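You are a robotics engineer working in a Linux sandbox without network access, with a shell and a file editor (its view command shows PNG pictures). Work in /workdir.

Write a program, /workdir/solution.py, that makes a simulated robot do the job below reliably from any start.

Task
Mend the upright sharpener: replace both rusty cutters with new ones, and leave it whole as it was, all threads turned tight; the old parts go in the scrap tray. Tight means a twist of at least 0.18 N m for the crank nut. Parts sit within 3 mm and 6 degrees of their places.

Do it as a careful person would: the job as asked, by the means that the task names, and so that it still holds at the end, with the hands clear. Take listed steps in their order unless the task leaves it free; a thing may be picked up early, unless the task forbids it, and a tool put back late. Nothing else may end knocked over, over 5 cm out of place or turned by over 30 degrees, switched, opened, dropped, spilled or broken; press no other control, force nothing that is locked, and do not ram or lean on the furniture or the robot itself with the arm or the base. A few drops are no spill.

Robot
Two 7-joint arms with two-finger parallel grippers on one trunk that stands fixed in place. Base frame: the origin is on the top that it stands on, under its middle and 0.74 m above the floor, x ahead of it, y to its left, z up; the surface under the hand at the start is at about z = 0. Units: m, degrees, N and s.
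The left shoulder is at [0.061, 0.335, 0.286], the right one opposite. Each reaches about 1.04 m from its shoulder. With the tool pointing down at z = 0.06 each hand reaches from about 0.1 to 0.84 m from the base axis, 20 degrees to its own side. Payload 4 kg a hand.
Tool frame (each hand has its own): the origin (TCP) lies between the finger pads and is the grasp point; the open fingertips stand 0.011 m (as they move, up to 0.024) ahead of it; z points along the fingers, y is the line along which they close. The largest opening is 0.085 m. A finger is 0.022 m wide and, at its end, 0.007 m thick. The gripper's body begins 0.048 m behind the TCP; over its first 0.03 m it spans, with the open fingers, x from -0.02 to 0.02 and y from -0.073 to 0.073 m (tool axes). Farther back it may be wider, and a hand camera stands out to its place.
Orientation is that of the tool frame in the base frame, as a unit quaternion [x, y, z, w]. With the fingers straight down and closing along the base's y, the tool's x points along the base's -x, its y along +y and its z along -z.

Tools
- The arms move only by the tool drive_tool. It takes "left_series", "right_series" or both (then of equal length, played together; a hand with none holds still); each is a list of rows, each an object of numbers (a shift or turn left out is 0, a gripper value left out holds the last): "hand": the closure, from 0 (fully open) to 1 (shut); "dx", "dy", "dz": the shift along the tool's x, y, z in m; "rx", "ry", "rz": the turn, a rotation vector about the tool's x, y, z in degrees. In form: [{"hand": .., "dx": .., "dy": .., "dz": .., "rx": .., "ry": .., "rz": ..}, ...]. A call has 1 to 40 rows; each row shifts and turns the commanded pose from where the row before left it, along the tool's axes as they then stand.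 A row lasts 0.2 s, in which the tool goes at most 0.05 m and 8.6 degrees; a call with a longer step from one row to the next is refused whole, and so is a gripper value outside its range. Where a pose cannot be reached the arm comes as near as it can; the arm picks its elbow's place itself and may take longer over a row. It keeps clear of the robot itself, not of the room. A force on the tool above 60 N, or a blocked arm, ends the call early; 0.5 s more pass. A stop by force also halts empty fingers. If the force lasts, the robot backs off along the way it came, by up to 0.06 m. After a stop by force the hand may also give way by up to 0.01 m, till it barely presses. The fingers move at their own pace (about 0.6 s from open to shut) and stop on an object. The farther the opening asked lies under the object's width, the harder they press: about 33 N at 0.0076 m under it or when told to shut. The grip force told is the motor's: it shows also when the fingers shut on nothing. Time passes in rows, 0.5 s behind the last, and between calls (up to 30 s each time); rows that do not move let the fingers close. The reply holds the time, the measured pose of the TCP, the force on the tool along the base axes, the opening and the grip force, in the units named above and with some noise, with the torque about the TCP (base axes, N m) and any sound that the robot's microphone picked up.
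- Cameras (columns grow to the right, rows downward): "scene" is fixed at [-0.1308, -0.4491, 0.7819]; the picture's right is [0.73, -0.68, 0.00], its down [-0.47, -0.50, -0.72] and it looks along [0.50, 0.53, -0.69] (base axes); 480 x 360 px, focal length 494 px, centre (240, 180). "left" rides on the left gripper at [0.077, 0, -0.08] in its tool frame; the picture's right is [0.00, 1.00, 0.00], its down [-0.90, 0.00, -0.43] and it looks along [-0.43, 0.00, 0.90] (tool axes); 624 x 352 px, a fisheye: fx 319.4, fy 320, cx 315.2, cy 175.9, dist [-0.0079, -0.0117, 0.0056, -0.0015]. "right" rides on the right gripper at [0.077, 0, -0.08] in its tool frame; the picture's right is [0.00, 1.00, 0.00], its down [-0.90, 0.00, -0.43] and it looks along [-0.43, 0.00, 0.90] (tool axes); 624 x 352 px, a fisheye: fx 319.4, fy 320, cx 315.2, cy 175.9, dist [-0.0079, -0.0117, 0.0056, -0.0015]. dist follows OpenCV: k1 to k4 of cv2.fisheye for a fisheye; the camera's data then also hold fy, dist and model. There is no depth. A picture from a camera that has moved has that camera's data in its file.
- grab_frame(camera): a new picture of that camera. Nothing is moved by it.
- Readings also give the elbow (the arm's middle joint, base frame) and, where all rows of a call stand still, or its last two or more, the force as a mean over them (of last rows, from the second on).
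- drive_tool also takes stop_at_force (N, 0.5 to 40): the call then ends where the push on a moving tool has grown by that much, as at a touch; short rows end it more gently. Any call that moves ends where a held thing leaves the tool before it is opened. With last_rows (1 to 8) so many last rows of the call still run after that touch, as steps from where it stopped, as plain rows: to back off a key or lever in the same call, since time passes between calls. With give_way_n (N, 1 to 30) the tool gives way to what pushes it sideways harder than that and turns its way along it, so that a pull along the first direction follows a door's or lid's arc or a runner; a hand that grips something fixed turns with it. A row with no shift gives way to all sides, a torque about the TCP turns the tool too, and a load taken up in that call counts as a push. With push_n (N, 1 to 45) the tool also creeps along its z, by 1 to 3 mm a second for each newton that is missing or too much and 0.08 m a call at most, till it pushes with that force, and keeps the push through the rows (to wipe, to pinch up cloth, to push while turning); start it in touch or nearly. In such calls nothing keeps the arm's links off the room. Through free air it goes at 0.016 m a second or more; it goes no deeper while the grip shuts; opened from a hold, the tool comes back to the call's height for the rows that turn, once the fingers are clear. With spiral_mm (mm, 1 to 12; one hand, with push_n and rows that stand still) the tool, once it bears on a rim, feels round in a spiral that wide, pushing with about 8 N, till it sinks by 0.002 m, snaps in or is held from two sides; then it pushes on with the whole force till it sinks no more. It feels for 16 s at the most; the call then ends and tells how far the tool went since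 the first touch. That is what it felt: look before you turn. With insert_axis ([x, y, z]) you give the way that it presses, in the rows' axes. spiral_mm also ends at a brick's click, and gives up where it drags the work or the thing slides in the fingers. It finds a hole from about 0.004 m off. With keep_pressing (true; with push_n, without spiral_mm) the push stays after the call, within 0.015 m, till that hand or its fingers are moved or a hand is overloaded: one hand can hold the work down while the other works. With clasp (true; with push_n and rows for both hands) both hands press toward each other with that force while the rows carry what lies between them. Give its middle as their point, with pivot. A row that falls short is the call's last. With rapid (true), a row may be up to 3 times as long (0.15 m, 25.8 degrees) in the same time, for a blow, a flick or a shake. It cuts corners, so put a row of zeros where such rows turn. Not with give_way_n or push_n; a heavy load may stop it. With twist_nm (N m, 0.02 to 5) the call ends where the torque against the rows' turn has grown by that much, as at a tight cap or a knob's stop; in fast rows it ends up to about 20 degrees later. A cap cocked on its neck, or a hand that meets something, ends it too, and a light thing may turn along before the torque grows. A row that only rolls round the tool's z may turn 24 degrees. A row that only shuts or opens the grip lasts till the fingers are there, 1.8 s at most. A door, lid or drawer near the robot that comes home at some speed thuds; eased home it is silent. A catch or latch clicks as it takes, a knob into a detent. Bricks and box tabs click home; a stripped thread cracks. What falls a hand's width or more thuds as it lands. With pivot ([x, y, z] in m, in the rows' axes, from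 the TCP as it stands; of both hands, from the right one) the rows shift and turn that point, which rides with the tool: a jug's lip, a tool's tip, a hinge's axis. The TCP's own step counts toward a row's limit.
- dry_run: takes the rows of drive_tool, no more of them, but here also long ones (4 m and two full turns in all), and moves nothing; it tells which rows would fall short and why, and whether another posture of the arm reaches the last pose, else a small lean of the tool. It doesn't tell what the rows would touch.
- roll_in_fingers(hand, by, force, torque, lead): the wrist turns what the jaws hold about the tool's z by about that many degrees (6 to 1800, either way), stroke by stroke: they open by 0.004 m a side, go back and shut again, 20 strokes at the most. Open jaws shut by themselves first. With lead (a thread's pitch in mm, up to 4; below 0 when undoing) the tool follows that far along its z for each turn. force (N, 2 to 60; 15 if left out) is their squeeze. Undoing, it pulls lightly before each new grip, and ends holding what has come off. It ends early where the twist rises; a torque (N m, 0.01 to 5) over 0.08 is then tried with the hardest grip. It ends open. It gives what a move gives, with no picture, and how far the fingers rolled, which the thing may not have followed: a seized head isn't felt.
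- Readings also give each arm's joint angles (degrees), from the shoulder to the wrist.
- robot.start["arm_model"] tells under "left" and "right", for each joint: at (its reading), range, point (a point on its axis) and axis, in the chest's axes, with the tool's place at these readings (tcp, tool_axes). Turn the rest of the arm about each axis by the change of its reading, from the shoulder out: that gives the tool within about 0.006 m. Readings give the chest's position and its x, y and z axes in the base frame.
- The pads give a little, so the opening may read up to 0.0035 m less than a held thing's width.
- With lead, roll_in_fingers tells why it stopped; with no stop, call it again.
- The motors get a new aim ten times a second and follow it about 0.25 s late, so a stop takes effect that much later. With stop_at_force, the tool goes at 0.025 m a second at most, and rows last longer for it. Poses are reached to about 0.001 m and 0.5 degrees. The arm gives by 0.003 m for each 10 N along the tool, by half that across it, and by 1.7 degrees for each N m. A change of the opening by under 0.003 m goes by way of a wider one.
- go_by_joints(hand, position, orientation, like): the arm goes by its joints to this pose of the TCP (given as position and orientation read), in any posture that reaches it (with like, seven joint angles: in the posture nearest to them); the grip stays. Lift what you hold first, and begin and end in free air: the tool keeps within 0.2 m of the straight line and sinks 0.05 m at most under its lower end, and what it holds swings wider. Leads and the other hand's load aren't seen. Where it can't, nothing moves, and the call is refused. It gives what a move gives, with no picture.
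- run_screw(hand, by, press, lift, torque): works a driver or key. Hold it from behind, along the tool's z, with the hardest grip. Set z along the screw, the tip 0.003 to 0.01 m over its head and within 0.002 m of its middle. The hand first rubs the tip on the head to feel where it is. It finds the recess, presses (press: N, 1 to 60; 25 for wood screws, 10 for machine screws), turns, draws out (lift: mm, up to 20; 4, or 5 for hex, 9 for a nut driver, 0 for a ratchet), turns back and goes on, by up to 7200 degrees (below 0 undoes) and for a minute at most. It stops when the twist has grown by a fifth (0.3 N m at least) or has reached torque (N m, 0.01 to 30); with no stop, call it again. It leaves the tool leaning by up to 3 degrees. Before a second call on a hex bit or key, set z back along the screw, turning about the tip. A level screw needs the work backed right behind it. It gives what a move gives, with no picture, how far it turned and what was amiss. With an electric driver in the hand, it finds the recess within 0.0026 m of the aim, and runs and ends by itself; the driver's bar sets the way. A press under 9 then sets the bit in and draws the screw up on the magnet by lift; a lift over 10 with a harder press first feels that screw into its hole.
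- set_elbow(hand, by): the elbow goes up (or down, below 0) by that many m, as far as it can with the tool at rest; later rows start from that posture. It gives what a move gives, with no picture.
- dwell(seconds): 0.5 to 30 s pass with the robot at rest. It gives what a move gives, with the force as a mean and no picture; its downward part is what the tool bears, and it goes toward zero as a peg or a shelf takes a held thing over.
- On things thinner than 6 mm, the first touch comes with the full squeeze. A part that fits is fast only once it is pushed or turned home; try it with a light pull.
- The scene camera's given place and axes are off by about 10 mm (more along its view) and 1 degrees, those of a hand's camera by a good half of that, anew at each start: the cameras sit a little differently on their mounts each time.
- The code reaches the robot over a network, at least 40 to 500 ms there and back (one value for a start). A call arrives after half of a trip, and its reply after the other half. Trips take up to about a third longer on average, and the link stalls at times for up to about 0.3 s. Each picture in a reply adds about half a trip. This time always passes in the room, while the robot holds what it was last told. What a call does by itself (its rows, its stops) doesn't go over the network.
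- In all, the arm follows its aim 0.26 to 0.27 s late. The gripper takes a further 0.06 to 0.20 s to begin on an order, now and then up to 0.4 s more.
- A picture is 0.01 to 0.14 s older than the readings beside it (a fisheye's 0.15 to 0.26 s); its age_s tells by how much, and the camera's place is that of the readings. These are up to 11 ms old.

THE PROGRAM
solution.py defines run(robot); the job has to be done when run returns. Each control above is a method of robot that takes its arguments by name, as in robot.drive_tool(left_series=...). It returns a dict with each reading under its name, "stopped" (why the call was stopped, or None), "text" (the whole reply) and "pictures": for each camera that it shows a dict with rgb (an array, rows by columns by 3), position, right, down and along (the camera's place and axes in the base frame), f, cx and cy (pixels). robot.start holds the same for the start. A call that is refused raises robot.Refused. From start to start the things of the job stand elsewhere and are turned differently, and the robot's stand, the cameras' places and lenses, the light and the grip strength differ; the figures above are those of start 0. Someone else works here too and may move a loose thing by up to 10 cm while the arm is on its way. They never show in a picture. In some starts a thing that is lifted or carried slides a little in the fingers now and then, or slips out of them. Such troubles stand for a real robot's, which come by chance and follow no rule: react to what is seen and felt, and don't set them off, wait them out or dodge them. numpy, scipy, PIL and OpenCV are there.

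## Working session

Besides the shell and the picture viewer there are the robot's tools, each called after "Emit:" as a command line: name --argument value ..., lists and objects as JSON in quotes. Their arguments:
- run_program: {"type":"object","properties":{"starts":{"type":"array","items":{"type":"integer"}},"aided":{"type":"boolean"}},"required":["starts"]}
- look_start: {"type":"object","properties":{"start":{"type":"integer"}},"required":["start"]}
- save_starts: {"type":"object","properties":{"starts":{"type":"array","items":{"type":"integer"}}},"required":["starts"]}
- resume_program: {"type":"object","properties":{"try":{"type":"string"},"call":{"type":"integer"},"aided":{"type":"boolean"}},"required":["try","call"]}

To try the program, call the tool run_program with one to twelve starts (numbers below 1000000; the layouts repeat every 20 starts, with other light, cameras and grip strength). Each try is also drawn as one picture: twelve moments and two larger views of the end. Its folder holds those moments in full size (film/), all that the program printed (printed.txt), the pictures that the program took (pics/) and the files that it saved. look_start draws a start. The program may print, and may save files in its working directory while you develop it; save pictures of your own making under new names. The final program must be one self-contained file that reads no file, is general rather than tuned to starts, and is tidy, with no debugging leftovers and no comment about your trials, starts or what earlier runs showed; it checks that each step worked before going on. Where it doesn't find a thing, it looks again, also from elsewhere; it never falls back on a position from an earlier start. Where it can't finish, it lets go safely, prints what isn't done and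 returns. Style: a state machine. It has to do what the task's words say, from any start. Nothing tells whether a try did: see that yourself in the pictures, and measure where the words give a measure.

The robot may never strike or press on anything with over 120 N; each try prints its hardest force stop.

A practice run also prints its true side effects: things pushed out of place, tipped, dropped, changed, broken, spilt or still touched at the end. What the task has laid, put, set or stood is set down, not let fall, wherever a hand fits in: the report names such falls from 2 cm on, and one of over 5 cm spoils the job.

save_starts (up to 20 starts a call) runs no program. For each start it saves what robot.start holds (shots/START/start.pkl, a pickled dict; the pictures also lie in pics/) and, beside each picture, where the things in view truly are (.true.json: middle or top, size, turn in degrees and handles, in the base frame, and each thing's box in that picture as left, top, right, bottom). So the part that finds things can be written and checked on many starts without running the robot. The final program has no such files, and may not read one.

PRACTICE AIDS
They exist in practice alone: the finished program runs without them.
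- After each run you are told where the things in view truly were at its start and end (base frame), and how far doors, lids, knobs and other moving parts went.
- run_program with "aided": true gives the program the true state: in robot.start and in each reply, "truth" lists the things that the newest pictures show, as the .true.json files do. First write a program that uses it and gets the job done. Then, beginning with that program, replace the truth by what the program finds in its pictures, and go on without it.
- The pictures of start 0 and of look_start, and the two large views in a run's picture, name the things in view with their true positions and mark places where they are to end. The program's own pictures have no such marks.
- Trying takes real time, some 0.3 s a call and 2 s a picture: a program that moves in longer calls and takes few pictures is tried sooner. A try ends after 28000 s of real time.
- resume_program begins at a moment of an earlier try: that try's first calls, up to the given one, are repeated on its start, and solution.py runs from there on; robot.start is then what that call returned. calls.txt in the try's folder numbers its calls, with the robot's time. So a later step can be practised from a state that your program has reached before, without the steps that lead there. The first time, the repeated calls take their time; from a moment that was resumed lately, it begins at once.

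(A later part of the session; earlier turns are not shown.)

```bash
cd /workdir/dev; cat p5_hand.py
```

```text
# ---------------------------------------------------------------- grips

PAD_TO_TIP = 0.009          # from the middle of what the pads hold to the fingertips
TRAVEL_HEIGHT = 0.150       # all that is carried stays above this
HOVER = 0.040               # the fingers clear a thing when they are this far over their grip
LEAN, STEEP = 22.0, 55.0


def tip_reach(opening):
    """How far the fingertips stand ahead of the TCP."""
    return 0.024 - 0.013 * (opening / MAX_OPENING) ** 2


def hand_points(opening):
    """Points over the fingers, the gripper's body, the camera and the wrist, in the tool frame."""
    def slab(xs, ys, z):
        return lift(np.add.outer(xs, 1j * np.asarray(ys)).ravel(), z)

    tip, inner = tip_reach(opening), opening / 2
    parts = [slab((-0.011, 0, 0.011), np.outer((1, -1), (inner, inner + thick / 2, min(inner + thick, 0.073))).ravel(), tip - back)
             for back, thick in ((0, 0.008), (0.008, 0.012), (0.018, 0.016), (0.031, 0.025), (0.043, 0.034), (0.054, 0.048))]
    parts += [slab(np.linspace(-0.02, 0.02, 4), np.linspace(-0.073, 0.073, 13), -0.044)]
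    parts += [slab(np.linspace(0.045, 0.105, 6), np.linspace(-0.045, 0.045, 8), z) for z in (-0.056, -0.13)]
    parts += [lift(radius * CIRCLE, z) for radius, z in ((0.045, -0.074), (0.05, -0.13), (0.06, -0.17), (0.08, -0.23), (0.08, -0.31))]
    return np.vstack(parts)


@dataclass
class Grip(Pose):
    """The hand's pose relative to a thing whose middle is the origin and whose yaw is 0."""
    width: float = 0.0

    @property
    def opening(self):
        return min(self.width + 0.017, MAX_OPENING)

    def at(self, middle, yaw):
        return Pose(middle + turn("z", yaw) @ self.position, yaw + self.yaw, self.pitch)

    def on(self, thing):
        return self.at(thing.middle, thing.yaw)


def grip_at(thing, hold, yaw, pitch):
    """Brings the pads to the hold, or as near as the floor under the thing lets the fingertips come."""
    across, _, ahead = tool_axes(yaw, pitch).T
    tip = turn("z", -thing.yaw) @ thing.axes @ hold.point / 1000 + PAD_TO_TIP * ahead
    tip[2] = max(tip[2], 0.0025 + 0.011 * abs(across[2]) - thing.depth)
    return Grip(tip - tip_reach(hold.width / 1000) * ahead, yaw, pitch, hold.width / 1000)


def usual_grip(thing, yaw=0.0, pitch=0.0):
    """The grip in which an upright part is taken out and put in; for one that is not, the grip to roll it over."""
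    if thing.upright:
        return grip_at(thing, thing.rest.holds[0], yaw, pitch)
    return grip_at(thing, thing.rest.roll_over, 0.0, STEEP)


def grips_for(thing, lean=0.0):
    """The ways to take a loose thing from above, each with a cost."""
    return [(grip_at(thing, hold, yaw, pitch).raised(higher),
             1.5 * (rank + abs(pitch - lean) / LEAN) + 400 * higher + abs(yaw) / (120 if thing.rest.period and thing.upright else 900))
            for rank, hold in enumerate(thing.rest.holds) for yaw in hold.yaws for pitch in (0, -LEAN, LEAN) for higher in (0, 0.003)]


@dataclass
class Load:
    """What the hand holds, with its middle at the origin and its yaw 0, and how."""
    thing: Thing
    grip: Grip

    @property
    def name(self):
        return self.thing.kind.name

    def points(self):
        return (np.vstack(self.thing.solids())[::3] + 0.001 * UP - self.grip.position) @ self.grip.axes

    def rolled_over(self):
        """The same hold once the wrist has swung the thing from its side upright, or from its head on to its side."""
        kind, rest = self.thing.kind, self.thing.rest
        swing = kind.rests[int(rest.angles[1] > 90)].axes @ rest.axes.T
        grip = Grip(swing @ self.grip.position, *yaw_and_pitch(swing @ self.grip.axes), self.grip.width)
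        return Load(replace(self.thing, axes=swing @ self.thing.axes), grip)


# ---------------------------------------------------------------- the working hand

class Hand:
    """The right hand with its camera, and what it knows of the bench."""

    def __init__(self, robot):
        self.robot, self.arm = robot, Arm(robot, "right")
        self.mount = np.zeros(6)
        self.things, self.load = [], None
        self.clutter = np.zeros(PLAN.shape[:2], np.float32)

    # ---- planning

    def room(self, *without):
        heights = np.maximum(self.clutter, heights_of([thing for thing in self.things if thing not in without]))
        for post in self.arm.shoulder * np.array([(1, 1, 0), (0, 0, 0), (1, -1, 0)]):
            heights[np.linalg.norm(PLAN - post, axis=2) < 0.06] = 1.0
        return Room(heights)

    def points(self, opening):
        return np.vstack([hand_points(opening)] + ([self.load.points()] if self.load else []))

    @staticmethod
    def travel_level(points, axes):
        return TRAVEL_HEIGHT - (points @ axes[2]).min()

    def ease(self, room, grip, middles, yaw, ample=0.012, load=None):
        """How well the hand can come down to that grip on a thing at each of the middles; -inf if not at all."""
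        points = np.vstack([hand_points(grip.opening)] + ([load.points()] if load else []))
        pose = grip.at(np.atleast_2d(middles), yaw)
        over = pose.position * (1, 1, 0) + self.travel_level(points, pose.axes) * UP
        strain = np.maximum(self.arm.strain(pose.position, pose.axes), self.arm.strain(over, pose.axes))
        gap = room.clearance(pose.position[:, None] + points @ pose.axes.T)
        if grip.pitch == STEEP:
            gap = np.minimum(gap, room.clearance(self.arm.links(pose.position, pose.axes) - LINK_RADIUS * UP) - LINK_RADIUS)
        return np.where((strain < 1) & (gap > 0.002), 4 * np.minimum(gap / ample, 1) - strain, -np.inf)

    def best_grip(self, thing, lean=0.0):
        room, grips = self.room(thing), grips_for(thing, lean)
        merits = [self.ease(room, grip, thing.middle, thing.yaw)[0] - cost for grip, cost in grips]
        if not np.isfinite(max(merits)):
            raise Trouble(f"the hand has no way to the {thing.kind.name}")
        return grips[int(np.argmax(merits))][0]

    def best_site(self, room, spots, yaws, next_grip=None, costs=0.0):
        """The load where it can be set down best and, if possible, be taken again with `next_grip`."""
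        merits = np.array([self.ease(room, self.load.grip, spots, yaw, 0.025, self.load) for yaw in yaws]) - costs
        if next_grip:
            merits += np.maximum([self.ease(room, next_grip, spots, yaw, 0.025) for yaw in yaws], -5)
        if not np.isfinite(merits).any():
            raise Trouble(f"there is no room for the {self.load.name}")
        i, k = np.unravel_index(merits.argmax(), merits.shape)
        return self.load.thing.moved(spots[k], yaws[i])

    # ---- moving

    def move(self, *waypoints, **options):
        stopped = self.arm.move(*waypoints, **options)
        self.check_load()
        return stopped

    def go(self, *waypoints, **options):
        stopped = self.move(*waypoints, **options)
        if stopped:
            raise Trouble(f"the hand did not get through ({stopped})")

    def glide(self, pose, force=6.0, **options):
        """Go there slowly, expecting to touch nothing."""
        self.go(self.arm.wound(pose), stop_at_force=force, **options)

    def touch(self, pose, early, late, force=3.0):
        """Come down till something is met, between `early` over the pose and `late` under it; returns how far over."""
        pose = self.arm.wound(pose)
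        if not (self.move(pose.raised(early), stop_at_force=force + 2)
                or self.move(pose.raised(-late), step=0.002, stop_at_force=force)):
            raise Trouble("nothing was met where it should be")
        return self.arm.position[2] - pose.position[2]

    def check_load(self):
        if self.load and self.arm.opening < max(self.load.grip.width - 0.006, 0.0005):
            name, self.load = self.load.name, None
            raise Trouble(f"the {name} slipped from the fingers")

    def travel(self, goal, opening=None):
        """Go over everything, to the goal or to a place right above it."""
        points, room = self.points(max(self.arm.opening, opening or 0)), self.room()
        start, goal = self.arm.aim, self.arm.wound(goal)
        start, goal = (pose.lifted_to(max(pose.position[2], self.travel_level(points, pose.axes))) for pose in (start, goal))

        def cost(route):
            poses = [pose for first, last in zip(route, route[1:]) for pose in first.toward(last, 0.02, 15)]
            gap = min(room.clearance(pose.position + points @ pose.axes.T) for pose in poses)
            strain = max(self.arm.strain(pose.position, pose.axes) for pose in poses)
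            return max(strain, 0.5) + 0.01 * len(poses) + 5 * route[0].position[2] + 3 * (gap < 0.015)

        corners = ([], [replace(goal, position=start.position)], [replace(start, position=goal.position)])
        route = min(([pose.raised(extra) for pose in (start, *corner, goal)] for extra in (0, 0.06) for corner in corners), key=cost)
        if route[0].position[2] > self.arm.aim.position[2] + 0.002:
            self.go(route[0])
        self.go(*route[1:], goal, opening=opening)

    # ---- looking

    def look(self):
        self.arm.drive([{}])
        self.check_load()
        shot = self.robot.grab_frame(camera=self.arm.side)["pictures"][self.arm.side]
        return Picture(shot, self.arm.opening, self.mount)

    def refit(self, thing, pictures, reach, swing=12):
        """Correct a known thing's pose by the pictures. Returns by how much."""
        seen = thing.fitted(pictures, reach, swing)
        if seen.score < PLAUSIBLE:
            raise Trouble(f"the {thing.kind.name} is not seen where it was")
        shift = flat_distance(seen.middle, thing.middle)
        thing.middle, thing.axes = seen.middle, seen.axes
        return shift

    def close_in(self, thing, grip):
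        """Bring the open fingers just over a loose thing, looking on the way. Returns the pictures."""
        self.travel(grip.on(thing), grip.opening)
        pictures = [self.look()]
        self.refit(thing, pictures, 0.012)
        for _ in range(3):
            self.glide(grip.on(thing).raised(HOVER))
            pictures.append(self.look())
            if self.refit(thing, pictures[-1:], 0.006, 6) < 0.003:
                return pictures
        raise Trouble(f"the {thing.kind.name} does not keep still")

    # ---- taking and putting

    def squeeze(self, grip, name):
        if not max(grip.width - 0.005, 0.0005) < self.arm.set_opening(0) < grip.width + 0.003:
            self.arm.set_opening(grip.opening)
            raise Trouble(f"the fingers did not close on the {name}")

    def grasp(self, thing, grip):
        """From above, come down round the thing and close on it."""
        pose = self.arm.wound(grip.on(thing))
        if flat_distance(pose.position, self.arm.aim.position) > 0.001:
            self.glide(pose.lifted_to(self.arm.aim.position[2]))
        self.glide(pose, force=4.0)
        self.squeeze(grip, thing.kind.name)
        self.hold(thing, grip)

    def hold(self, thing, grip):
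        """Note how the thing sits in the fingers, which have drawn it to their middle."""
        miss, across = self.arm.position - grip.on(thing).position, self.arm.aim.axes[:, 1]
        miss = turn("z", -thing.yaw) @ (miss - (miss @ across) * across)
        self.load = Load(thing.moved(np.zeros(3), 0), replace(grip, position=grip.position + miss))
        self.things.remove(thing)

    def lift_off(self, height):
        self.glide(self.arm.aim.raised(height), force=15.0)

    def pick(self, thing, lean=0.0):
        grip = self.best_grip(thing, lean)
        self.close_in(thing, grip)
        self.grasp(thing, grip)
        self.lift_off(0.02)

    def release(self, thing):
        """Ease off, open and rise clear, leaving the load as this thing."""
        if self.arm.force[2] > 3:
            self.move(self.arm.aim.raised(GIVE[2] * (self.arm.force[2] - 1)), step=0.002)
        grip, self.load = self.load.grip, None
        self.things.append(thing)
        self.arm.set_opening(grip.opening)
        self.glide(self.arm.aim.raised(HOVER))

    def set_down(self, site):
        """Stand the load there and see that it stays, where the camera can tell."""
        pose = self.load.grip.on(site)
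        self.travel(pose)
        if self.touch(pose, 0.008, 0.015) > 0.015:
            raise Trouble(f"something is in the way of the {self.load.name}")
        thing = site.settled()
        self.release(thing)
        if pose.pitch > -30:
            self.refit(thing, [self.look()], 0.008)

    def park(self, near, facing):
        """Set the load down on the bare table, with space around it and within reach of its usual grip."""
        room, thing = self.room(), self.load.thing
        spots = PLAN[::4, ::4][WORK_AREA[::4, ::4]]
        space = room.clearance(spots[:, None]) - thing.kind.radius
        spots, space = spots[space > 0.015], space[space > 0.015]
        yaws = facing + np.arange(-180, 180, 15)
        costs = (np.abs(yaws - facing)[:, None] / 180 + 3 * np.linalg.norm((spots - near)[:, :2], axis=1)
                 + 40 * np.maximum(0.06 - space, 0))
        self.set_down(self.best_site(room, spots + thing.depth * UP, yaws, usual_grip(thing), costs))
```

```bash
cd /workdir/dev; cat p6_job.py
```

```text
# ---------------------------------------------------------------- the job

LEFT_REST = (Pose(np.array([0.40, 0.58, 0.35]), 125), [-35, 20, 0, 85, 0, 75, 90])
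RIGHT_REST = (Pose(np.array([0.44, -0.32, 0.35]), -85), [5, 15, 0, 95, 0, 70, 90])
SURVEY = [Pose(np.array(row[:3]), *row[3:]) for row in (
    (0.42, -0.38, 0.28, -50, 0), (0.42, -0.30, 0.28, -170, 0), (0.38, -0.08, 0.26, -180, 0), (0.36, 0.16, 0.26, -180, 0),
    (0.27, 0.19, 0.26, -140, 0), (0.28, 0.12, 0.25, 0, 15), (0.32, -0.07, 0.25, -10, 15), (0.34, -0.28, 0.24, -60, 20))]
CAMERA_IN_TOOL = np.array([0.077, 0.0, -0.08])
INVENTORY = {TRAY: 1, BOARD: 1, BELL: 1, CRANK: 1, NUT: 1, RUSTY_CUTTER: 2, NEW_CUTTER: 2}

THREAD_PITCH = 0.00175
THREAD_LENGTH = 0.011       # how far the nut rises before it is off
STROKE = 270.0
NUT_GRIP = usual_grip(Thing(NUT, np.zeros(3), np.eye(3)))
SNUG, TIGHT = 0.12, 0.26    # N m; the task asks for 0.18
NUT_DRAG = 1.5              # how far tightening the nut takes the crank along
MAX_TROUBLES = 10


class State(Enum):
    FIND_SHARPENER = "finding the sharpener"
    REMOVE_NUT = "taking off the crank nut"
    REMOVE_CRANK = "taking off the crank"
    REMOVE_BELL = "taking off the bell housing"
    SCRAP_CUTTERS = "putting the rusty cutters in the scrap tray"
    FIT_CUTTERS = "fitting the new cutters"
    FIT_BELL = "fitting the bell housing"
    FIT_CRANK = "fitting the crank"
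    FIT_NUT = "fitting and tightening the crank nut"
    INSPECT = "the last check"
    RECOVER = "looking again"
    GIVE_UP = "giving up"
    DONE = "done"


class Repair:
    """The state machine. Each state works from what is known of the bench, so it can be run again."""

    def __init__(self, robot):
        self.hand, self.left = Hand(robot), Arm(robot, "left")
        self.arm = self.hand.arm
        self.stand = self.crank_yaw = None
        self.open_area = None   # the cells that nothing foreign to the job covered at first
        self.interrupted, self.troubles = None, 0

    def run(self):
        handlers = {
            State.FIND_SHARPENER: self.find_sharpener, State.REMOVE_NUT: self.remove_nut,
            State.REMOVE_CRANK: self.remove_crank, State.REMOVE_BELL: self.remove_bell,
            State.SCRAP_CUTTERS: self.scrap_cutters, State.FIT_CUTTERS: self.fit_cutters,
            State.FIT_BELL: self.fit_bell, State.FIT_CRANK: self.fit_crank, State.FIT_NUT: self.fit_nut,
            State.INSPECT: self.inspect, State.RECOVER: self.recover, State.GIVE_UP: self.give_up}
        state = State.FIND_SHARPENER
        while state is not State.DONE:
            try:
                state = handlers[state]()
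            except (Trouble, self.hand.robot.Refused) as trouble:
                print(f"Trouble while {state.value}: {trouble}")
                self.troubles += 1
                if state is not State.RECOVER:
                    self.interrupted = getattr(trouble, "redo", None) or state
                state = State.RECOVER if self.troubles <= MAX_TROUBLES else State.GIVE_UP

    # ---- what is where

    def seats(self, kind):
        """Things of this kind as they sit in the sharpener."""
        offsets = (PIN_OFFSET, -PIN_OFFSET) if kind in (NEW_CUTTER, RUSTY_CUTTER) else (0,)
        axes = turn("z", self.crank_yaw) if kind is CRANK else self.stand.axes
        return [Thing(kind, self.stand.place(np.array([offset, 0, kind.seat])), axes) for offset in offsets]

    def is_mounted(self, thing):
        return flat_distance(thing.middle, self.stand.middle) < 0.025 and thing.middle[2] > 0.04

    def is_scrapped(self, thing):
        return any((np.abs((thing.middle - tray.middle) @ tray.axes)[:2] < (0.07, 0.05)).all() for tray in self.known(TRAY))

    def known(self, kind):
        return [thing for thing in self.hand.things if thing.kind is kind]

    def mounted(self, kind):
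        return [thing for thing in self.known(kind) if self.is_mounted(thing)]

    def free_seats(self, kind):
        taken = [thing.middle for thing in self.hand.things]
        return [seat for seat in self.seats(kind) if kind.seat and all(np.linalg.norm(seat.middle - middle) > 0.005 for middle in taken)]

    def loose(self, kind):
        things = [thing for thing in self.known(kind) if not self.is_mounted(thing)]
        if not things:
            raise Trouble(f"no {kind.name} was found")
        return max(things, key=lambda thing: thing.upright + thing.score)

    # ---- looking round

    def survey(self):
        """Pictures of the whole bench, from other places each time."""
        shift, pictures = 0.03 * min(self.troubles, 1) * heading(137.5 * self.troubles), []
        for pose in SURVEY:
            self.hand.travel(replace(pose, position=pose.position + shift), opening=0)
            pictures.append(self.hand.look())
        return pictures

    def views_of(self, point):
        """Close pictures from four sides and from above; the hand leans or rises where it lacks reach or room."""
        point, room, pictures = at_height(point, 0), self.hand.room(), []
        stances = [Grip(0.175 * UP, bearing(point - self.arm.shoulder) - turned, 0, 0.029) for turned in (70, 150, 230, 310)]
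        stances.append(Grip(0.27 * UP - tool_axes(-50, 15) @ CAMERA_IN_TOOL, -50, 15, 0.029))
        for stance in stances:
            for higher, lean in itertools.product((0, 0.12), (0, -LEAN, LEAN)):
                tried = replace(stance.raised(higher), pitch=stance.pitch + lean)
                if self.hand.ease(room, tried, point, 0)[0] > 3:
                    self.hand.travel(tried.at(point, 0), tried.opening)
                    pictures.append(self.hand.look())
                    break
        return pictures

    def seen_in_seat(self, seat, pictures):
        """The part as the pictures show it there. The nut may stand high, the crank sag or point elsewhere."""
        views = best_views(pictures, seat.middle)
        if seat.kind is not CRANK:
            return seat.fitted(views, 0.002, rise=THREAD_LENGTH if seat.kind is NUT else 0.0)
        rough = [Thing(CRANK_ARM, seat.middle, turn("z", yaw)).fitted(views, 0.002, 10) for yaw in range(-180, 180, 20)]
        arm = max(rough, key=lambda thing: thing.score).fitted(views, 0.001, 3, tilt=5)
        yaw = bearing(arm.place(np.array(KNOB.point) / 1000) - seat.middle)
        return replace(seat.moved(seat.middle, yaw), score=arm.score)

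    def confirm(self, kinds, pictures, redo=None):
        """See that the sharpener holds these kinds of parts. Returns them as seen."""
        parts = [self.seen_in_seat(seat, pictures) for kind in kinds for seat in self.mounted(kind)]
        for part in parts:
            if part.score < SEATED:
                raise Trouble(f"the {part.kind.name} is not seen in its seat", redo)
        return parts

    def take_stock(self, pictures):
        """Find all that is not known to be in the sharpener, and what else is in the way. Returns what had to be sought."""
        things, first, sought = self.hand.things, self.open_area is None, []
        in_place = [thing.fitted(best_views(pictures, thing.middle), 0.004, 6)
                    for thing in things if thing is not self.stand and not self.is_mounted(thing)]
        things[:] = [self.stand, *filter(self.is_mounted, things), *(thing for thing in in_place if thing.score > CONVINCING)]
        for kind, count in INVENTORY.items():
            for seat in self.free_seats(kind):
                if len(self.known(kind)) < count and self.seen_in_seat(seat, pictures).score > SEATED:
                    things.append(seat)
            missing = count - len(self.known(kind))
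            for thing in search(kind, missing, pictures, things, WORK_AREA if first else self.open_area) if missing else ():
                if thing.score > (CONVINCING if first else PLAUSIBLE):
                    things.append(thing)
                    sought.append(thing)
        self.hand.clutter = clutter(pictures, things)
        if first:
            if len(self.known(NEW_CUTTER)) < 2 or not self.known(TRAY):
                raise Trouble("the new cutters and the tray are not all seen")
            self.open_area = WIDER_AREA & ~widened(self.hand.clutter > 0.04, 0.012)
        return sought

    def feel_top(self):
        """The height of the nut's top. Near home the spindle's tip is felt instead; that counts as home."""
        pose = Pose(at_height(self.stand.middle, NUT_HOME + tip_reach(0)), self.stand.yaw)
        self.hand.travel(pose.raised(0.022), opening=0)
        top = NUT_HOME + self.hand.touch(pose, 0.018, 0.005)
        self.hand.go(pose.raised(0.022))
        return top if top > SPINDLE_TIP + 0.0007 else NUT_HOME

    # ---- moving parts

    def park(self):
        self.hand.park(self.stand.middle, self.crank_yaw)

    def unmount(self, thing, grip):
        """Draw a part up off its pin or the spindle."""
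        self.hand.travel(grip.on(thing), grip.opening)
        self.hand.grasp(thing, grip)
        self.hand.lift_off(SPINDLE_TIP + 0.003 - (thing.middle[2] - thing.depth))

    def roll_over(self, thing):
        """Swing a thing toward upright; if that cannot be done where it lies, lay it where it can."""
        grip = self.hand.best_grip(thing)
        pictures = self.hand.close_in(thing, grip)
        flutes = slant(thing, pictures[1:], -1) - slant(thing, pictures[1:], 1) if thing.kind is NEW_CUTTER else 1
        if flutes < 0:
            thing.axes = turn("z", 180) @ thing.axes
            grip = Grip(turn("z", 180) @ grip.position, grip.yaw + 180, grip.pitch, grip.width)
        steep = abs(flutes) > 0.12 and self.hand.ease(self.hand.room(thing), usual_grip(thing), thing.middle, thing.yaw)[0] > 2.5
        if steep:
            grip = usual_grip(thing)
            self.hand.travel(grip.on(thing), grip.opening)
        self.hand.grasp(thing, grip)
        self.hand.lift_off(0.02)
        if steep:
            self.hand.load = self.hand.load.rolled_over()
        self.park()

    def seated_load(self, seat):
        """The load in the seat, turned as the hand can put it there; None if the grip will not do."""
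        thing, grip = self.hand.load.thing, self.hand.load.grip
        if grip.pitch or grip.width != usual_grip(thing).width or thing.axes[2, 2] < 0.999:
            return None
        hand_square = seat.yaw - grip.yaw + np.array([0, 180])
        for yaw in {CRANK: [seat.yaw], BELL: [seat.yaw, *hand_square]}.get(thing.kind, hand_square):
            pose = grip.at(seat.middle, yaw)
            if self.arm.strain(pose.position, pose.axes) < 0.8:
                return thing.moved(seat.middle, yaw)
        return None

    def fetch(self, seat):
        """Take a loose part in a grip that lets it into its seat. Returns it as it will sit there."""
        for _ in range(6):
            thing = self.loose(seat.kind)
            if not thing.upright:
                self.roll_over(thing)
                continue
            self.hand.pick(thing)
            seated = self.seated_load(seat)
            if seated:
                return seated
            self.park()
        raise Trouble(f"no good grip on the {seat.kind.name} was found")

    def mount(self, seat, entry, slack):
        """Lower a loose part into its seat. It first meets its pin `entry` higher."""
        seated = self.fetch(seat)
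        pose = self.hand.load.grip.on(seated)
        self.hand.travel(pose)
        self.hand.glide(pose.raised(entry + 0.012))
        if self.hand.touch(pose, 0.005, 0.012) > slack:
            self.arm.drive([{}, {}], push_n=8, spiral_mm=5)
            self.arm.adopt_reading()
            self.hand.check_load()
            if self.arm.position[2] - pose.position[2] > slack + 0.004:
                raise Trouble(f"the {seat.kind.name} does not go down into its seat")
        self.hand.release(seated)

    def scrap(self):
        """Stand the load in the tray, after a look at where the tray is now."""
        tray, load = self.loose(TRAY), self.hand.load
        inside = lift(np.add.outer(np.linspace(-0.044, 0.044, 12), 1j * np.linspace(-0.024, 0.024, 7)).ravel(), 0)
        for looked in (False, True):
            spots = tray.place(inside) * (1, 1, 0) + (TRAY_FLOOR + load.thing.depth) * UP
            site = self.hand.best_site(self.hand.room(tray), spots, np.arange(-180, 180, 15))
            if not looked:
                self.hand.travel(load.grip.on(site))
                self.hand.refit(tray, [self.hand.look()], 0.015)
        self.hand.set_down(site)

    def swing_crank(self, crank, yaw):
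        """Turn the mounted crank by its knob."""
        grip = grip_at(crank, KNOB, 0, 0)
        self.hand.travel(grip.on(crank), grip.opening)
        self.hand.glide(grip.on(crank), force=4.0)
        self.hand.squeeze(grip, "crank's knob")
        by = wrap(yaw - crank.yaw)
        for part in np.linspace(0, by, math.ceil(abs(by) / 10) + 1)[1:]:
            self.hand.glide(grip.at(crank.middle, crank.yaw + part), force=8.0, step=0.002)
        self.arm.set_opening(grip.opening)
        self.hand.glide(self.arm.aim.raised(HOVER))

    # ---- the nut

    def round_the_nut(self, top, end):
        """Open fingers round the nut, the wrist wound to one end (+1 or -1) of its stroke."""
        yaw = bearing(self.stand.middle - self.arm.shoulder) - 180 + end * STROKE / 2
        pose = NUT_GRIP.at(at_height(self.stand.middle, top - NUT.height / 2), yaw)
        self.hand.travel(pose, NUT_GRIP.opening)
        self.hand.glide(pose)
        return pose

    def turn_nut(self, degrees, follow=True, **options):
        """One stroke, anticlockwise. Returns why it was stopped, or None."""
        self.hand.squeeze(NUT_GRIP, NUT.name)
        return self.arm.roll(degrees, follow * THREAD_PITCH * degrees / 360, **options)

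    def wind_back(self, pose):
        self.arm.set_opening(NUT_GRIP.opening)
        if self.arm.roll(pose.yaw - self.arm.aim.yaw):
            raise Trouble("the open fingers met something beside the nut")
        if np.linalg.norm(self.arm.aim.position - pose.position) > 0.0007:
            self.hand.glide(pose)

    def nut_is_fast(self):
        """Try the nut with a light pull; a free one is left lifted."""
        before = self.arm.position[2]
        self.arm.move(self.arm.aim.raised(0.010), step=0.0015, stop_at_force=7)
        return self.arm.position[2] - before < 0.004

    def unscrew(self, nut):
        top, rise = self.feel_top(), THREAD_PITCH * STROKE / 360
        pose = self.round_the_nut(top, -1)
        while top < NUT_HOME + THREAD_LENGTH + 3 * rise:
            if self.turn_nut(STROKE):
                raise Trouble("the nut does not turn")
            top, pose = top + rise, pose.raised(rise)
            if top > NUT_HOME + THREAD_LENGTH - rise and not self.nut_is_fast():
                nut.middle, nut.axes = self.arm.position - NUT_GRIP.position, turn("z", self.arm.aim.yaw)
                self.hand.hold(nut, NUT_GRIP)
                return self.hand.lift_off(0.010)
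            self.wind_back(pose)
        raise Trouble("the nut does not come off")

    def start_thread(self, pose):
        """Press and turn till the nut has caught; turn it back if it binds."""
        for _ in range(3):
            cocked = self.turn_nut(-STROKE, follow=False, push_n=4, twist_nm=SNUG)
            self.arm.adopt_reading()
            fast = not cocked and self.nut_is_fast()
            if cocked:
                self.arm.roll(pose.yaw - self.arm.aim.yaw)
            elif not fast:
                self.hand.touch(self.arm.aim, 0.0, 0.016)
            self.wind_back(pose)
            if fast:
                return
        raise Trouble("the nut does not catch the thread")

    def run_down(self, pose, top):
        """Screw the nut down till it is snug, slowly over the last part."""
        while top > NUT_HOME - 0.004:
            near = top < NUT_HOME + 0.0025
            stroke, swing = (200.0, 5.0) if near else (STROKE, 8.0)
            snug = self.turn_nut(-stroke, swing=swing, twist_nm=SNUG)
            top -= THREAD_PITCH * stroke / 360
            self.wind_back(pose.lifted_to(max(top, NUT_HOME - 0.001) - NUT.height / 2 + NUT_GRIP.position[2]))
            if snug and near:
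                return
        raise Trouble("the nut does not get snug")

    def tighten(self):
        """Turn till the twist is there, and once more to see that the nut stays put."""
        for _ in range(4):
            start = self.arm.aim.yaw
            reached = self.turn_nut(-40.0, follow=False, swing=1.0, twist_nm=TIGHT)
            turned = start - self.arm.aim.yaw
            self.arm.set_opening(NUT_GRIP.opening)
            if reached and turned < 3:
                return
        raise Trouble("the nut does not get tight")

    # ---- the states

    def find_sharpener(self):
        for arm, (pose, posture) in ((self.left, LEFT_REST), (self.arm, RIGHT_REST)):
            if arm.aim.position[2] < pose.position[2]:
                arm.move(arm.aim.lifted_to(pose.position[2]))
            arm.go_by_joints(pose, posture)
        pictures = self.survey()
        guess = next(sharpener_guesses(pictures), None)
        if guess is None:
            raise Trouble("the sharpener is not seen")
        close = self.views_of(guess.middle)
        stand = calibrate(pictures + close, self.hand.mount, guess)
        if stand is None:
            raise Trouble("the sharpener's screws and nut are not made out")
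        stand.axes = turn("z", wrap(stand.yaw + 90, 180) - 90)
        crank = self.seen_in_seat(Thing(CRANK, stand.middle + CRANK.seat * UP, stand.axes), close)
        if crank.score < SEATED:
            raise Trouble("the crank is not made out")
        self.stand, self.crank_yaw = stand, crank.yaw
        self.hand.things[:] = [seat for kind in (RUSTY_CUTTER, BELL, CRANK, NUT) for seat in self.seats(kind)]
        self.take_stock(pictures + close)
        return State.REMOVE_NUT

    def remove_nut(self):
        for nut in self.mounted(NUT):
            self.unscrew(nut)
            self.park()
        return State.REMOVE_CRANK

    def remove_crank(self):
        for crank in self.mounted(CRANK):
            self.unmount(crank, usual_grip(crank))
            self.park()
        return State.REMOVE_BELL

    def remove_bell(self):
        for bell in self.mounted(BELL):
            self.unmount(bell, usual_grip(bell))
            self.park()
        self.confirm([RUSTY_CUTTER], self.views_of(self.stand.middle))
        return State.SCRAP_CUTTERS

    def scrap_cutters(self):
        for cutter in self.known(RUSTY_CUTTER):
            if self.is_mounted(cutter):
                self.unmount(cutter, usual_grip(cutter, bearing(self.stand.middle - cutter.middle) - cutter.yaw, -LEAN))
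            elif not self.is_scrapped(cutter):
                self.hand.pick(cutter, -LEAN)
            else:
                continue
            self.scrap()
        return State.FIT_CUTTERS

    def fit_cutters(self):
        for seat in self.free_seats(NEW_CUTTER):
            self.mount(seat, 0.030, 0.004)
        if not self.mounted(BELL):
            self.confirm([NEW_CUTTER], self.views_of(self.stand.middle))
        return State.FIT_BELL

    def fit_bell(self):
        for seat in self.free_seats(BELL):
            self.mount(seat, 0.097, 0.004)
        return State.FIT_CRANK

    def fit_crank(self):
        for seat in self.free_seats(CRANK):
            self.mount(seat, 0.030, 0.004)
        for _ in range(0 if self.mounted(NUT) else 3):
            crank, = self.confirm([CRANK], self.views_of(self.stand.middle))
            if abs(wrap(self.crank_yaw + NUT_DRAG - crank.yaw)) < 2:
                break
            self.swing_crank(crank, self.crank_yaw + NUT_DRAG)
        return State.FIT_NUT

    def fit_nut(self):
        for seat in self.free_seats(NUT):
            self.mount(replace(seat, middle=seat.middle + THREAD_LENGTH * UP), 0.005, 0.002)
            self.mounted(NUT)[0].middle = seat.middle
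        top = self.feel_top()
        pose = self.round_the_nut(top, 1)
        if top > NUT_HOME + THREAD_LENGTH - 0.002:
            self.start_thread(pose)
            top -= THREAD_PITCH * STROKE / 360
        self.run_down(pose, top)
        self.tighten()
        return State.INSPECT

    def inspect(self):
        if self.feel_top() > NUT_HOME:
            raise Trouble("the nut stands too high", State.REMOVE_NUT)
        close = self.views_of(self.stand.middle)
        _, crank = self.confirm([NUT, CRANK], close)
        if abs(wrap(crank.yaw - self.crank_yaw)) > 5:
            raise Trouble("the crank has turned away", State.REMOVE_NUT)
        self.take_stock(close + self.survey())
        if sum(map(self.is_scrapped, self.known(RUSTY_CUTTER))) < 2:
            raise Trouble("the tray is not seen to hold both rusty cutters", State.SCRAP_CUTTERS)
        print("The sharpener is mended.")
        return State.DONE

    def let_go(self):
        """Empty the hand without dropping anything, and raise it."""
        if self.hand.load:
            self.hand.glide(self.arm.aim.lifted_to(max(self.arm.aim.position[2], 0.21)), force=20.0)
            self.park()
        if self.arm.reading("gripper_force") > 2:
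            self.arm.set_opening(self.arm.opening + 0.014)
        self.hand.glide(self.arm.aim.lifted_to(max(self.arm.aim.position[2], 0.18)), force=20.0)

    def recover(self):
        self.let_go()
        if self.stand is None:
            return State.FIND_SHARPENER
        pictures = self.survey() + self.views_of(self.stand.middle)
        sought = self.take_stock(pictures)
        if sought:
            self.hand.things[:] = [thing for thing in self.hand.things if thing not in sought]
            self.take_stock(pictures + [picture for thing in sought for picture in self.views_of(thing.middle)])
        return State.REMOVE_NUT if self.interrupted is State.FIND_SHARPENER else self.interrupted

    def give_up(self):
        try:
            self.let_go()
        except (Trouble, self.hand.robot.Refused) as trouble:
            print(f"The hand is not clear: {trouble}")
        steps = list(State)
        print("Not done:", "; ".join(state.value for state in steps[steps.index(self.interrupted):steps.index(State.RECOVER)]))
        return State.DONE


def run(robot):
    Repair(robot).run()
```

```bash
cd /workdir/dev; cat hooks.py; echo ------; cat drops.py; echo ------; cat ev.sh lg.sh oor.py tr.py; echo -----; cat lib.py; cat kin.py; ls /workdir /workdir/tries 2>/dev/null | tail -60
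```

```text
# ==== DEV HOOKS
import pickle, time, traceback
_log=open('log.txt','w')
_calls=open('calls.pkl','wb')
def _w(*a): print(*a,file=_log,flush=True)
np.set_printoptions(precision=4,suppress=True,linewidth=250)
_NAMES=('crank nut','crank','bell housing','new cutter','rusty cutter','scrap tray','cutter board')
class _Spy:
    def __init__(s,r): s.r=r; s.start=r.start; s.Refused=r.Refused; s.n=0; s.np=0; s.last=r.start; s.truth=None
    def __getattr__(s,name):
        f=getattr(s.r,name)
        def g(**k):
            l=f(**k); s.n+=1
            if name=='grab_frame':
                s.np+=1; pic=dict(l['pictures']['right']); pic.update(width=s.last['right_grip_width'],truth=l.get('truth'))
                if DEV.get('save'): pickle.dump(pic,open('v_%03d.pkl'%s.np,'wb'))
                s.truth=l.get('truth'); _w('  #%d picture %d'%(s.n,s.np)); return l
            pickle.dump((s.n,name,k,{a:b for a,b in l.items() if a!='pictures'}),_calls); _calls.flush()
            s.last=l; rows=k.get('right_series',[])
            ax=Rotation.from_quat(l['right_orientation']).as_matrix()
            extra=' | '.join(x for x in l['text'].split('\n') if not x.startswith(('left_','right_','chest','clock','stopped','truth')) and 'joints allow' not in x)
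            _w('  #%d [%.0f]'%(s.n,l['clock']),'' if name=='drive_tool' else name,'%dr'%len(rows),{a:b for a,b in k.items() if a not in ('right_series','left_series','like','position','orientation')} or '',l['right_position'],'y%.1f p%.1f'%(bearing(ax[:,1])-90,math.degrees(math.asin(ax[2,0]))),'F',l['right_contact_force'],'Tz',l['right_wrist_torque'][2],'w',l['right_grip_width'],'J',[round(j) for j in l['right_joint angles']],(l['stopped'] or '')[:110],extra[:200])
            return l
        return g
def _trace(cls,*names):
    for name in names:
        def wrap_(f,name=name):
            def g(self,*a,**k):
                if name!='seen_in_seat': _w('>',name,*[x.kind.name+' '+str(x.middle)+' y%.0f'%x.yaw+('' if x.upright else ' L') for x in a if isinstance(x,Thing)])
                try: r=f(self,*a,**k)
                except Trouble as e: _w('! TROUBLE in',name,e); raise
                if isinstance(r,(float,bool,np.bool_)): _w('<',name,round(float(r),4))
                if name=='take_stock': _w('  stock',*['\n     %s %s y%.0f %s %.2f'%(t.kind.name,t.middle,t.yaw,'r%d'%t.kind.rests.index(t.rest),t.score) for t in self.hand.things])
                if name=='seen_in_seat': _w('  seat',r.kind.name,'%.2f'%r.score,r.middle,'y%.1f'%r.yaw)
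                if name=='hold': _w('  load',self.load.grip)
                if name in ('take_stock','release','hold','find_sharpener'):
                    R=_S['repair']; pickle.dump(dict(things=[(t.kind.name,t.middle,t.axes) for t in R.hand.things],mount=R.hand.mount,clutter=R.hand.clutter.astype(np.float16) if name=='take_stock' else None),open('k_%03d.pkl'%_S['spy'].np,'wb')) if name=='take_stock' else 0
                return r
            return g
        setattr(cls,name,wrap_(getattr(cls,name)))
_trace(Repair,*[n for n,v in vars(Repair).items() if callable(v) and n not in ('__init__','run','seats','is_mounted','is_scrapped','known','mounted','free_seats','loose','wind_back','turn_nut','seated_load')])
_trace(Hand,'close_in','grasp','hold','release','set_down','touch','pick')
_refit=Hand.refit
def _r(self,thing,pictures,reach,swing=12):
    seen=thing.fitted(pictures,reach,swing); T=[t for t in (_S['spy'].truth or []) if t['name']==thing.kind.name and 'centre' in t]
    t=min(T,key=lambda t:flat_distance(t['centre'],seen.middle),default=None)
    _w('  fit',thing.kind.name,'%.2f'%seen.score,seen.middle,'y%.1f'%seen.yaw,'shift',np.round((seen.middle-thing.middle)[:2]*1000,1),*(('err',np.round((seen.middle-t['centre'])[:2]*1000,1),t['yaw'],t['tilt']) if t else ()))
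    return _refit(self,thing,pictures,reach,swing)
Hand.refit=_r
_slant=slant
def slant(*a):
    v=_slant(*a); _w('  slant',a[2],round(v,2)); return v
_S={}
def run(robot):
    spy=_Spy(robot); R=Repair(spy); _S.update(spy=spy,repair=R); t0=time.time()
    try: R.run()
    except Exception: _w(traceback.format_exc()); print(traceback.format_exc()[-600:])
    print('clock %.0f real %.0f calls %d troubles %d'%(spy.last['clock'],time.time()-t0,spy.n,R.troubles))
------

# practice drops: let go of the load in mid-travel
MAX_TROUBLES=DEV.get('troubles',7)
_drive=Arm.drive
_D=dict(rng=None,carry=0,last=None)
def _dd(self,rows,**o):
    R=_S['repair']; load=R.hand.load
    if _D['rng'] is None:
        _D['rng']=np.random.default_rng(int(1e4*abs(self.robot.start['right_position'][0]))+DEV.get('seed',0))
        _D['which']=set(_D['rng'].choice(DEV.get('among',11),DEV.get('drops',3),replace=False)); _w('drops at carries',_D['which'])
    if load and not o and len(rows)>=4 and max(abs(r.get('dx',0))+abs(r.get('dy',0)) for r in rows)>0.004 and _D['last'] is not load.thing:
        _D['last']=load.thing; _D['carry']+=1
        if _D['carry']-1 in _D['which']:
            i=int(_D['rng'].integers(0,len(rows)-2)); rows=list(rows); rows[i]=dict(rows[i],hand=closure(load.grip.width+0.012))
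            _w('PRACTICE DROP',load.name,'row',i,'of',len(rows)); _drive(self,rows); return _drive(self,[{'hand':1.0}])
    return _drive(self,rows,**o)
Arm.drive=_dd
------
#!/bin/bash
# ev.sh RUN_startS : main events
grep -E "^drops|PRACTICE|TROUBLE in (hold|grasp|pick|close_in|set_down|touch|release|mount|unmount|scrap|roll_over|park|let_go|confirm|fetch|unscrew|swing|start_thr|run_down|tighten|inspect)|leant|thud|crack|^     .* r[1-9]|^> (roll_over|pick|set_down|unmount)|slant" /workdir/runs/$1/log.txt | awk '!/TROUBLE/{t=0} /TROUBLE/{if(t++)next} {print}' | sed 's/ J \[[^]]*\]//; s/  */ /g' | cut -c1-${2:-150}
#!/bin/bash
# lg.sh RUN_startS 'from pattern' N
grep -v picture /workdir/runs/$1/log.txt | sed 's/ J \[[^]]*\]//; s/stopped in row/@/; s/(right hand): the force on the tool changed by as much as was asked;.*/TOUCH/; s/(right hand): the torque grew by the amount asked;.*/TWIST/; s/stop_at_force/saf/' | awk "/$2/{f=1} f" | cut -c1-${4:-170} | head -$3
import sys,re
from tr import calls
d=sys.argv[1]; L=open('/workdir/runs/%s/log.txt'%d).read().split('\n'); C={c[0]:c for c in calls(d)}
idx=[i for i,l in enumerate(L) if 'out of reach' in l and '#' in L[i-1]][:int(sys.argv[2])]; back=int(sys.argv[3])
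for i in idx:
    rows=[l for l in L[:i] if re.match(r'  #\d+ \[',l) and ' 1r  [' not in l][-back:]
    for l in rows:
        n=int(l.split()[0][1:]); print(re.sub(r' F \[[^]]*\] Tz \S+ w \S+','',l)[:260],'E',[round(x,2) for x in C[n][3]['right_elbow']])
    print('--',[l for l in L[i:i+3]][0][:60])
import pickle,sys
def calls(d):
    f=open('/workdir/runs/%s/calls.pkl'%d,'rb')
    while True:
        try: yield pickle.load(f)
        except EOFError: return
if __name__=='__main__':
    d=sys.argv[1]; names=sys.argv[2:]; seen=set()
    for n,name,k,l in calls(d):
        for t in l.get('truth') or []:
            if t['name'] in names:
                v=(t['name'],tuple(t.get('centre') or t.get('top')),t.get('yaw'),t.get('tilt'))
                if v not in seen: print(n,*v,'hand',l['right_position']); seen.add(v)
-----
import glob,os,sys,pickle,time
exec(''.join(open('/workdir/dev/'+f).read()+'\n' for f in ['p0_head.py','p1_arm.py','p2_picture.py','p3_shapes.py','p4_bench.py','p5_hand.py','p6_job.py'] if os.path.exists('/workdir/dev/'+f)))
np.set_printoptions(precision=4,suppress=True,linewidth=200)
SETS=sorted(glob.glob('/workdir/runs/014_start*')+glob.glob('/workdir/runs/015_start*'),key=lambda d:int(d.split('start')[1]))
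def load(f,mount=None):
    v=pickle.load(open(f,'rb')); p=Picture(v,v['width'],np.zeros(6) if mount is None else mount); p.name=os.path.basename(f)[2:-4]; return p
def loadset(d,pat,mount): return [load(f,mount) for f in sorted(glob.glob(f'{d}/v_{pat}.pkl'))]
def truths(d,name):
    return list({tuple(t['centre']):t for t in pickle.load(open(d+'/truth.pkl','rb')) if t['name']==name and 'centre' in t}.values())
PAL=np.array([[0,0,90],[120,160,120],[255,255,255],[0,0,0],[255,0,0],[150,80,20],[255,255,0],[255,0,255]],np.uint8)
def sheet(ims,cols,sc=1.0):
    ims=[cv2.resize(np.ascontiguousarray(i.astype(np.uint8)[:,:,::-1]),None,fx=sc,fy=sc,interpolation=cv2.INTER_AREA if sc<1 else cv2.INTER_CUBIC) for i in ims]
    H=max(i.shape[0] for i in ims);W=max(i.shape[1] for i in ims)
    ims=[cv2.copyMakeBorder(i,0,H-i.shape[0]+2,0,W-i.shape[1]+2,0) for i in ims]
    while len(ims)%cols: ims.append(np.zeros_like(ims[0]))
    cv2.imwrite('/tmp/m.png',np.vstack([np.hstack(ims[i:i+cols]) for i in range(0,len(ims),cols)]))
def overlay(p,shape,origin,axes,sc=3,half=None):
    pts,_=outline(shape,axes.T@(p.position-origin),500); px=p.project(origin+pts@axes.T)
    c=px.mean(); half=half or int(max(np.abs(px-c).max()+12,30))
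    M=np.array([[sc,0,-sc*(c.real-half)],[0,sc,-sc*(c.imag-half)]])
    im=cv2.warpAffine(np.clip(255*(p.rgb/255)**0.75,0,255).astype(np.uint8),M,(int(2*half*sc),)*2,flags=cv2.INTER_CUBIC)
    for q in px[::2]:
        u=M@[q.real,q.imag,1]; cv2.circle(im,(int(round(u[0])),int(round(u[1]))),0,(0,255,255),-1)
    return im
def plot(x,y,c=None,size=(420,380),label=''):
    x,y=np.asarray(x,float),np.asarray(y,float); W,H=size; im=np.full((H,W,3),255,np.uint8)
    c=np.zeros(len(x)) if c is None else np.asarray(c,float); col=cv2.applyColorMap((255*(c-c.min())/(np.ptp(c)+1e-9)).astype(np.uint8)[:,None],cv2.COLORMAP_JET)[:,0,::-1]
    u=lambda v:45+(W-55)*(v-x.min())/(np.ptp(x)+1e-9); w=lambda v:H-22-(H-45)*(v-y.min())/(np.ptp(y)+1e-9)
    for t in np.linspace(0,1,6):
        a,b=x.min()+t*np.ptp(x),y.min()+t*np.ptp(y)
        cv2.line(im,(int(u(a)),20),(int(u(a)),H-20),(225,)*3); cv2.line(im,(45,int(w(b))),(W-8,int(w(b))),(225,)*3)
        cv2.putText(im,'%.3g'%a,(int(u(a))-18,H-6),0,.38,(0,0,0)); cv2.putText(im,'%.3g'%b,(1,int(w(b))+4),0,.38,(0,0,0))
    for a,b,k in zip(x,y,col): cv2.circle(im,(int(u(a)),int(w(b))),1,tuple(map(int,k)),-1)
    cv2.putText(im,label+' c %.3g..%.3g'%(c.min(),c.max()),(48,13),0,.42,(0,0,0)); return im
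exec(open('base.py').read())
S=np.array([0.061,-0.335,0.286])
def unit(v): return v/np.linalg.norm(v)
def joints(p,R,sw=0):
    W=np.array(p)-0.3096*R[:,2]; d=np.linalg.norm(W-S); u=(W-S)/d
    a=(0.421**2-0.314**2+d*d)/(2*d); h2=0.421**2-a*a
    if h2<0: return None
    up=unit(np.array([0,0,1.])-u[2]*u); side=np.cross(up,u)
    E=S+a*u+math.sqrt(h2)*(up*math.cos(math.radians(sw))+side*math.sin(math.radians(sw)))
    f=(W-E)/0.314; g=(E-S)/0.421
    j4=math.degrees(math.acos(f@g)); j6=math.degrees(math.acos(f@R[:,2])); j7=-math.degrees(math.atan2(f@R[:,1],f@R[:,0]))
    lean=math.degrees(math.asin(g[:2]@unit(u[:2])))
    return np.round([lean,j4,j6,j7]),np.round(E,3)
if __name__=='__main__':
    print(joints([0.3286,-0.0366,0.1695],ori(90)),'true 22.1,107.4,50.9,-143.4 [0.1862,-0.2371,0.6745]')
    CAM=np.array([0.077,0,-0.08])
    for cam,yaw,pitch in [((0.30,-0.25,0.32),-40,20),((0.33,-0.13,0.34),-75,5),((0.27,-0.05,0.35),-10,15),((0.23,0.10,0.35),0,15),((0.28,0.22,0.34),-30,15)]:
        R=ori(yaw,pitch); p=cam-R@CAM; print(np.round(p,3),joints(p,R))
    for p in [(0.28,-0.12,0.17),(0.33,-0.17,0.17),(0.28,-0.12,0.09),(0.18,-0.097,0.05),(0.18,-0.097,0.17),(0.309,0.266,0.05),(0.309,0.266,0.17)]: print(p,joints(p,ori(-90)))
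/workdir:
dev
pics
runs
shots
solution.py
start0
```

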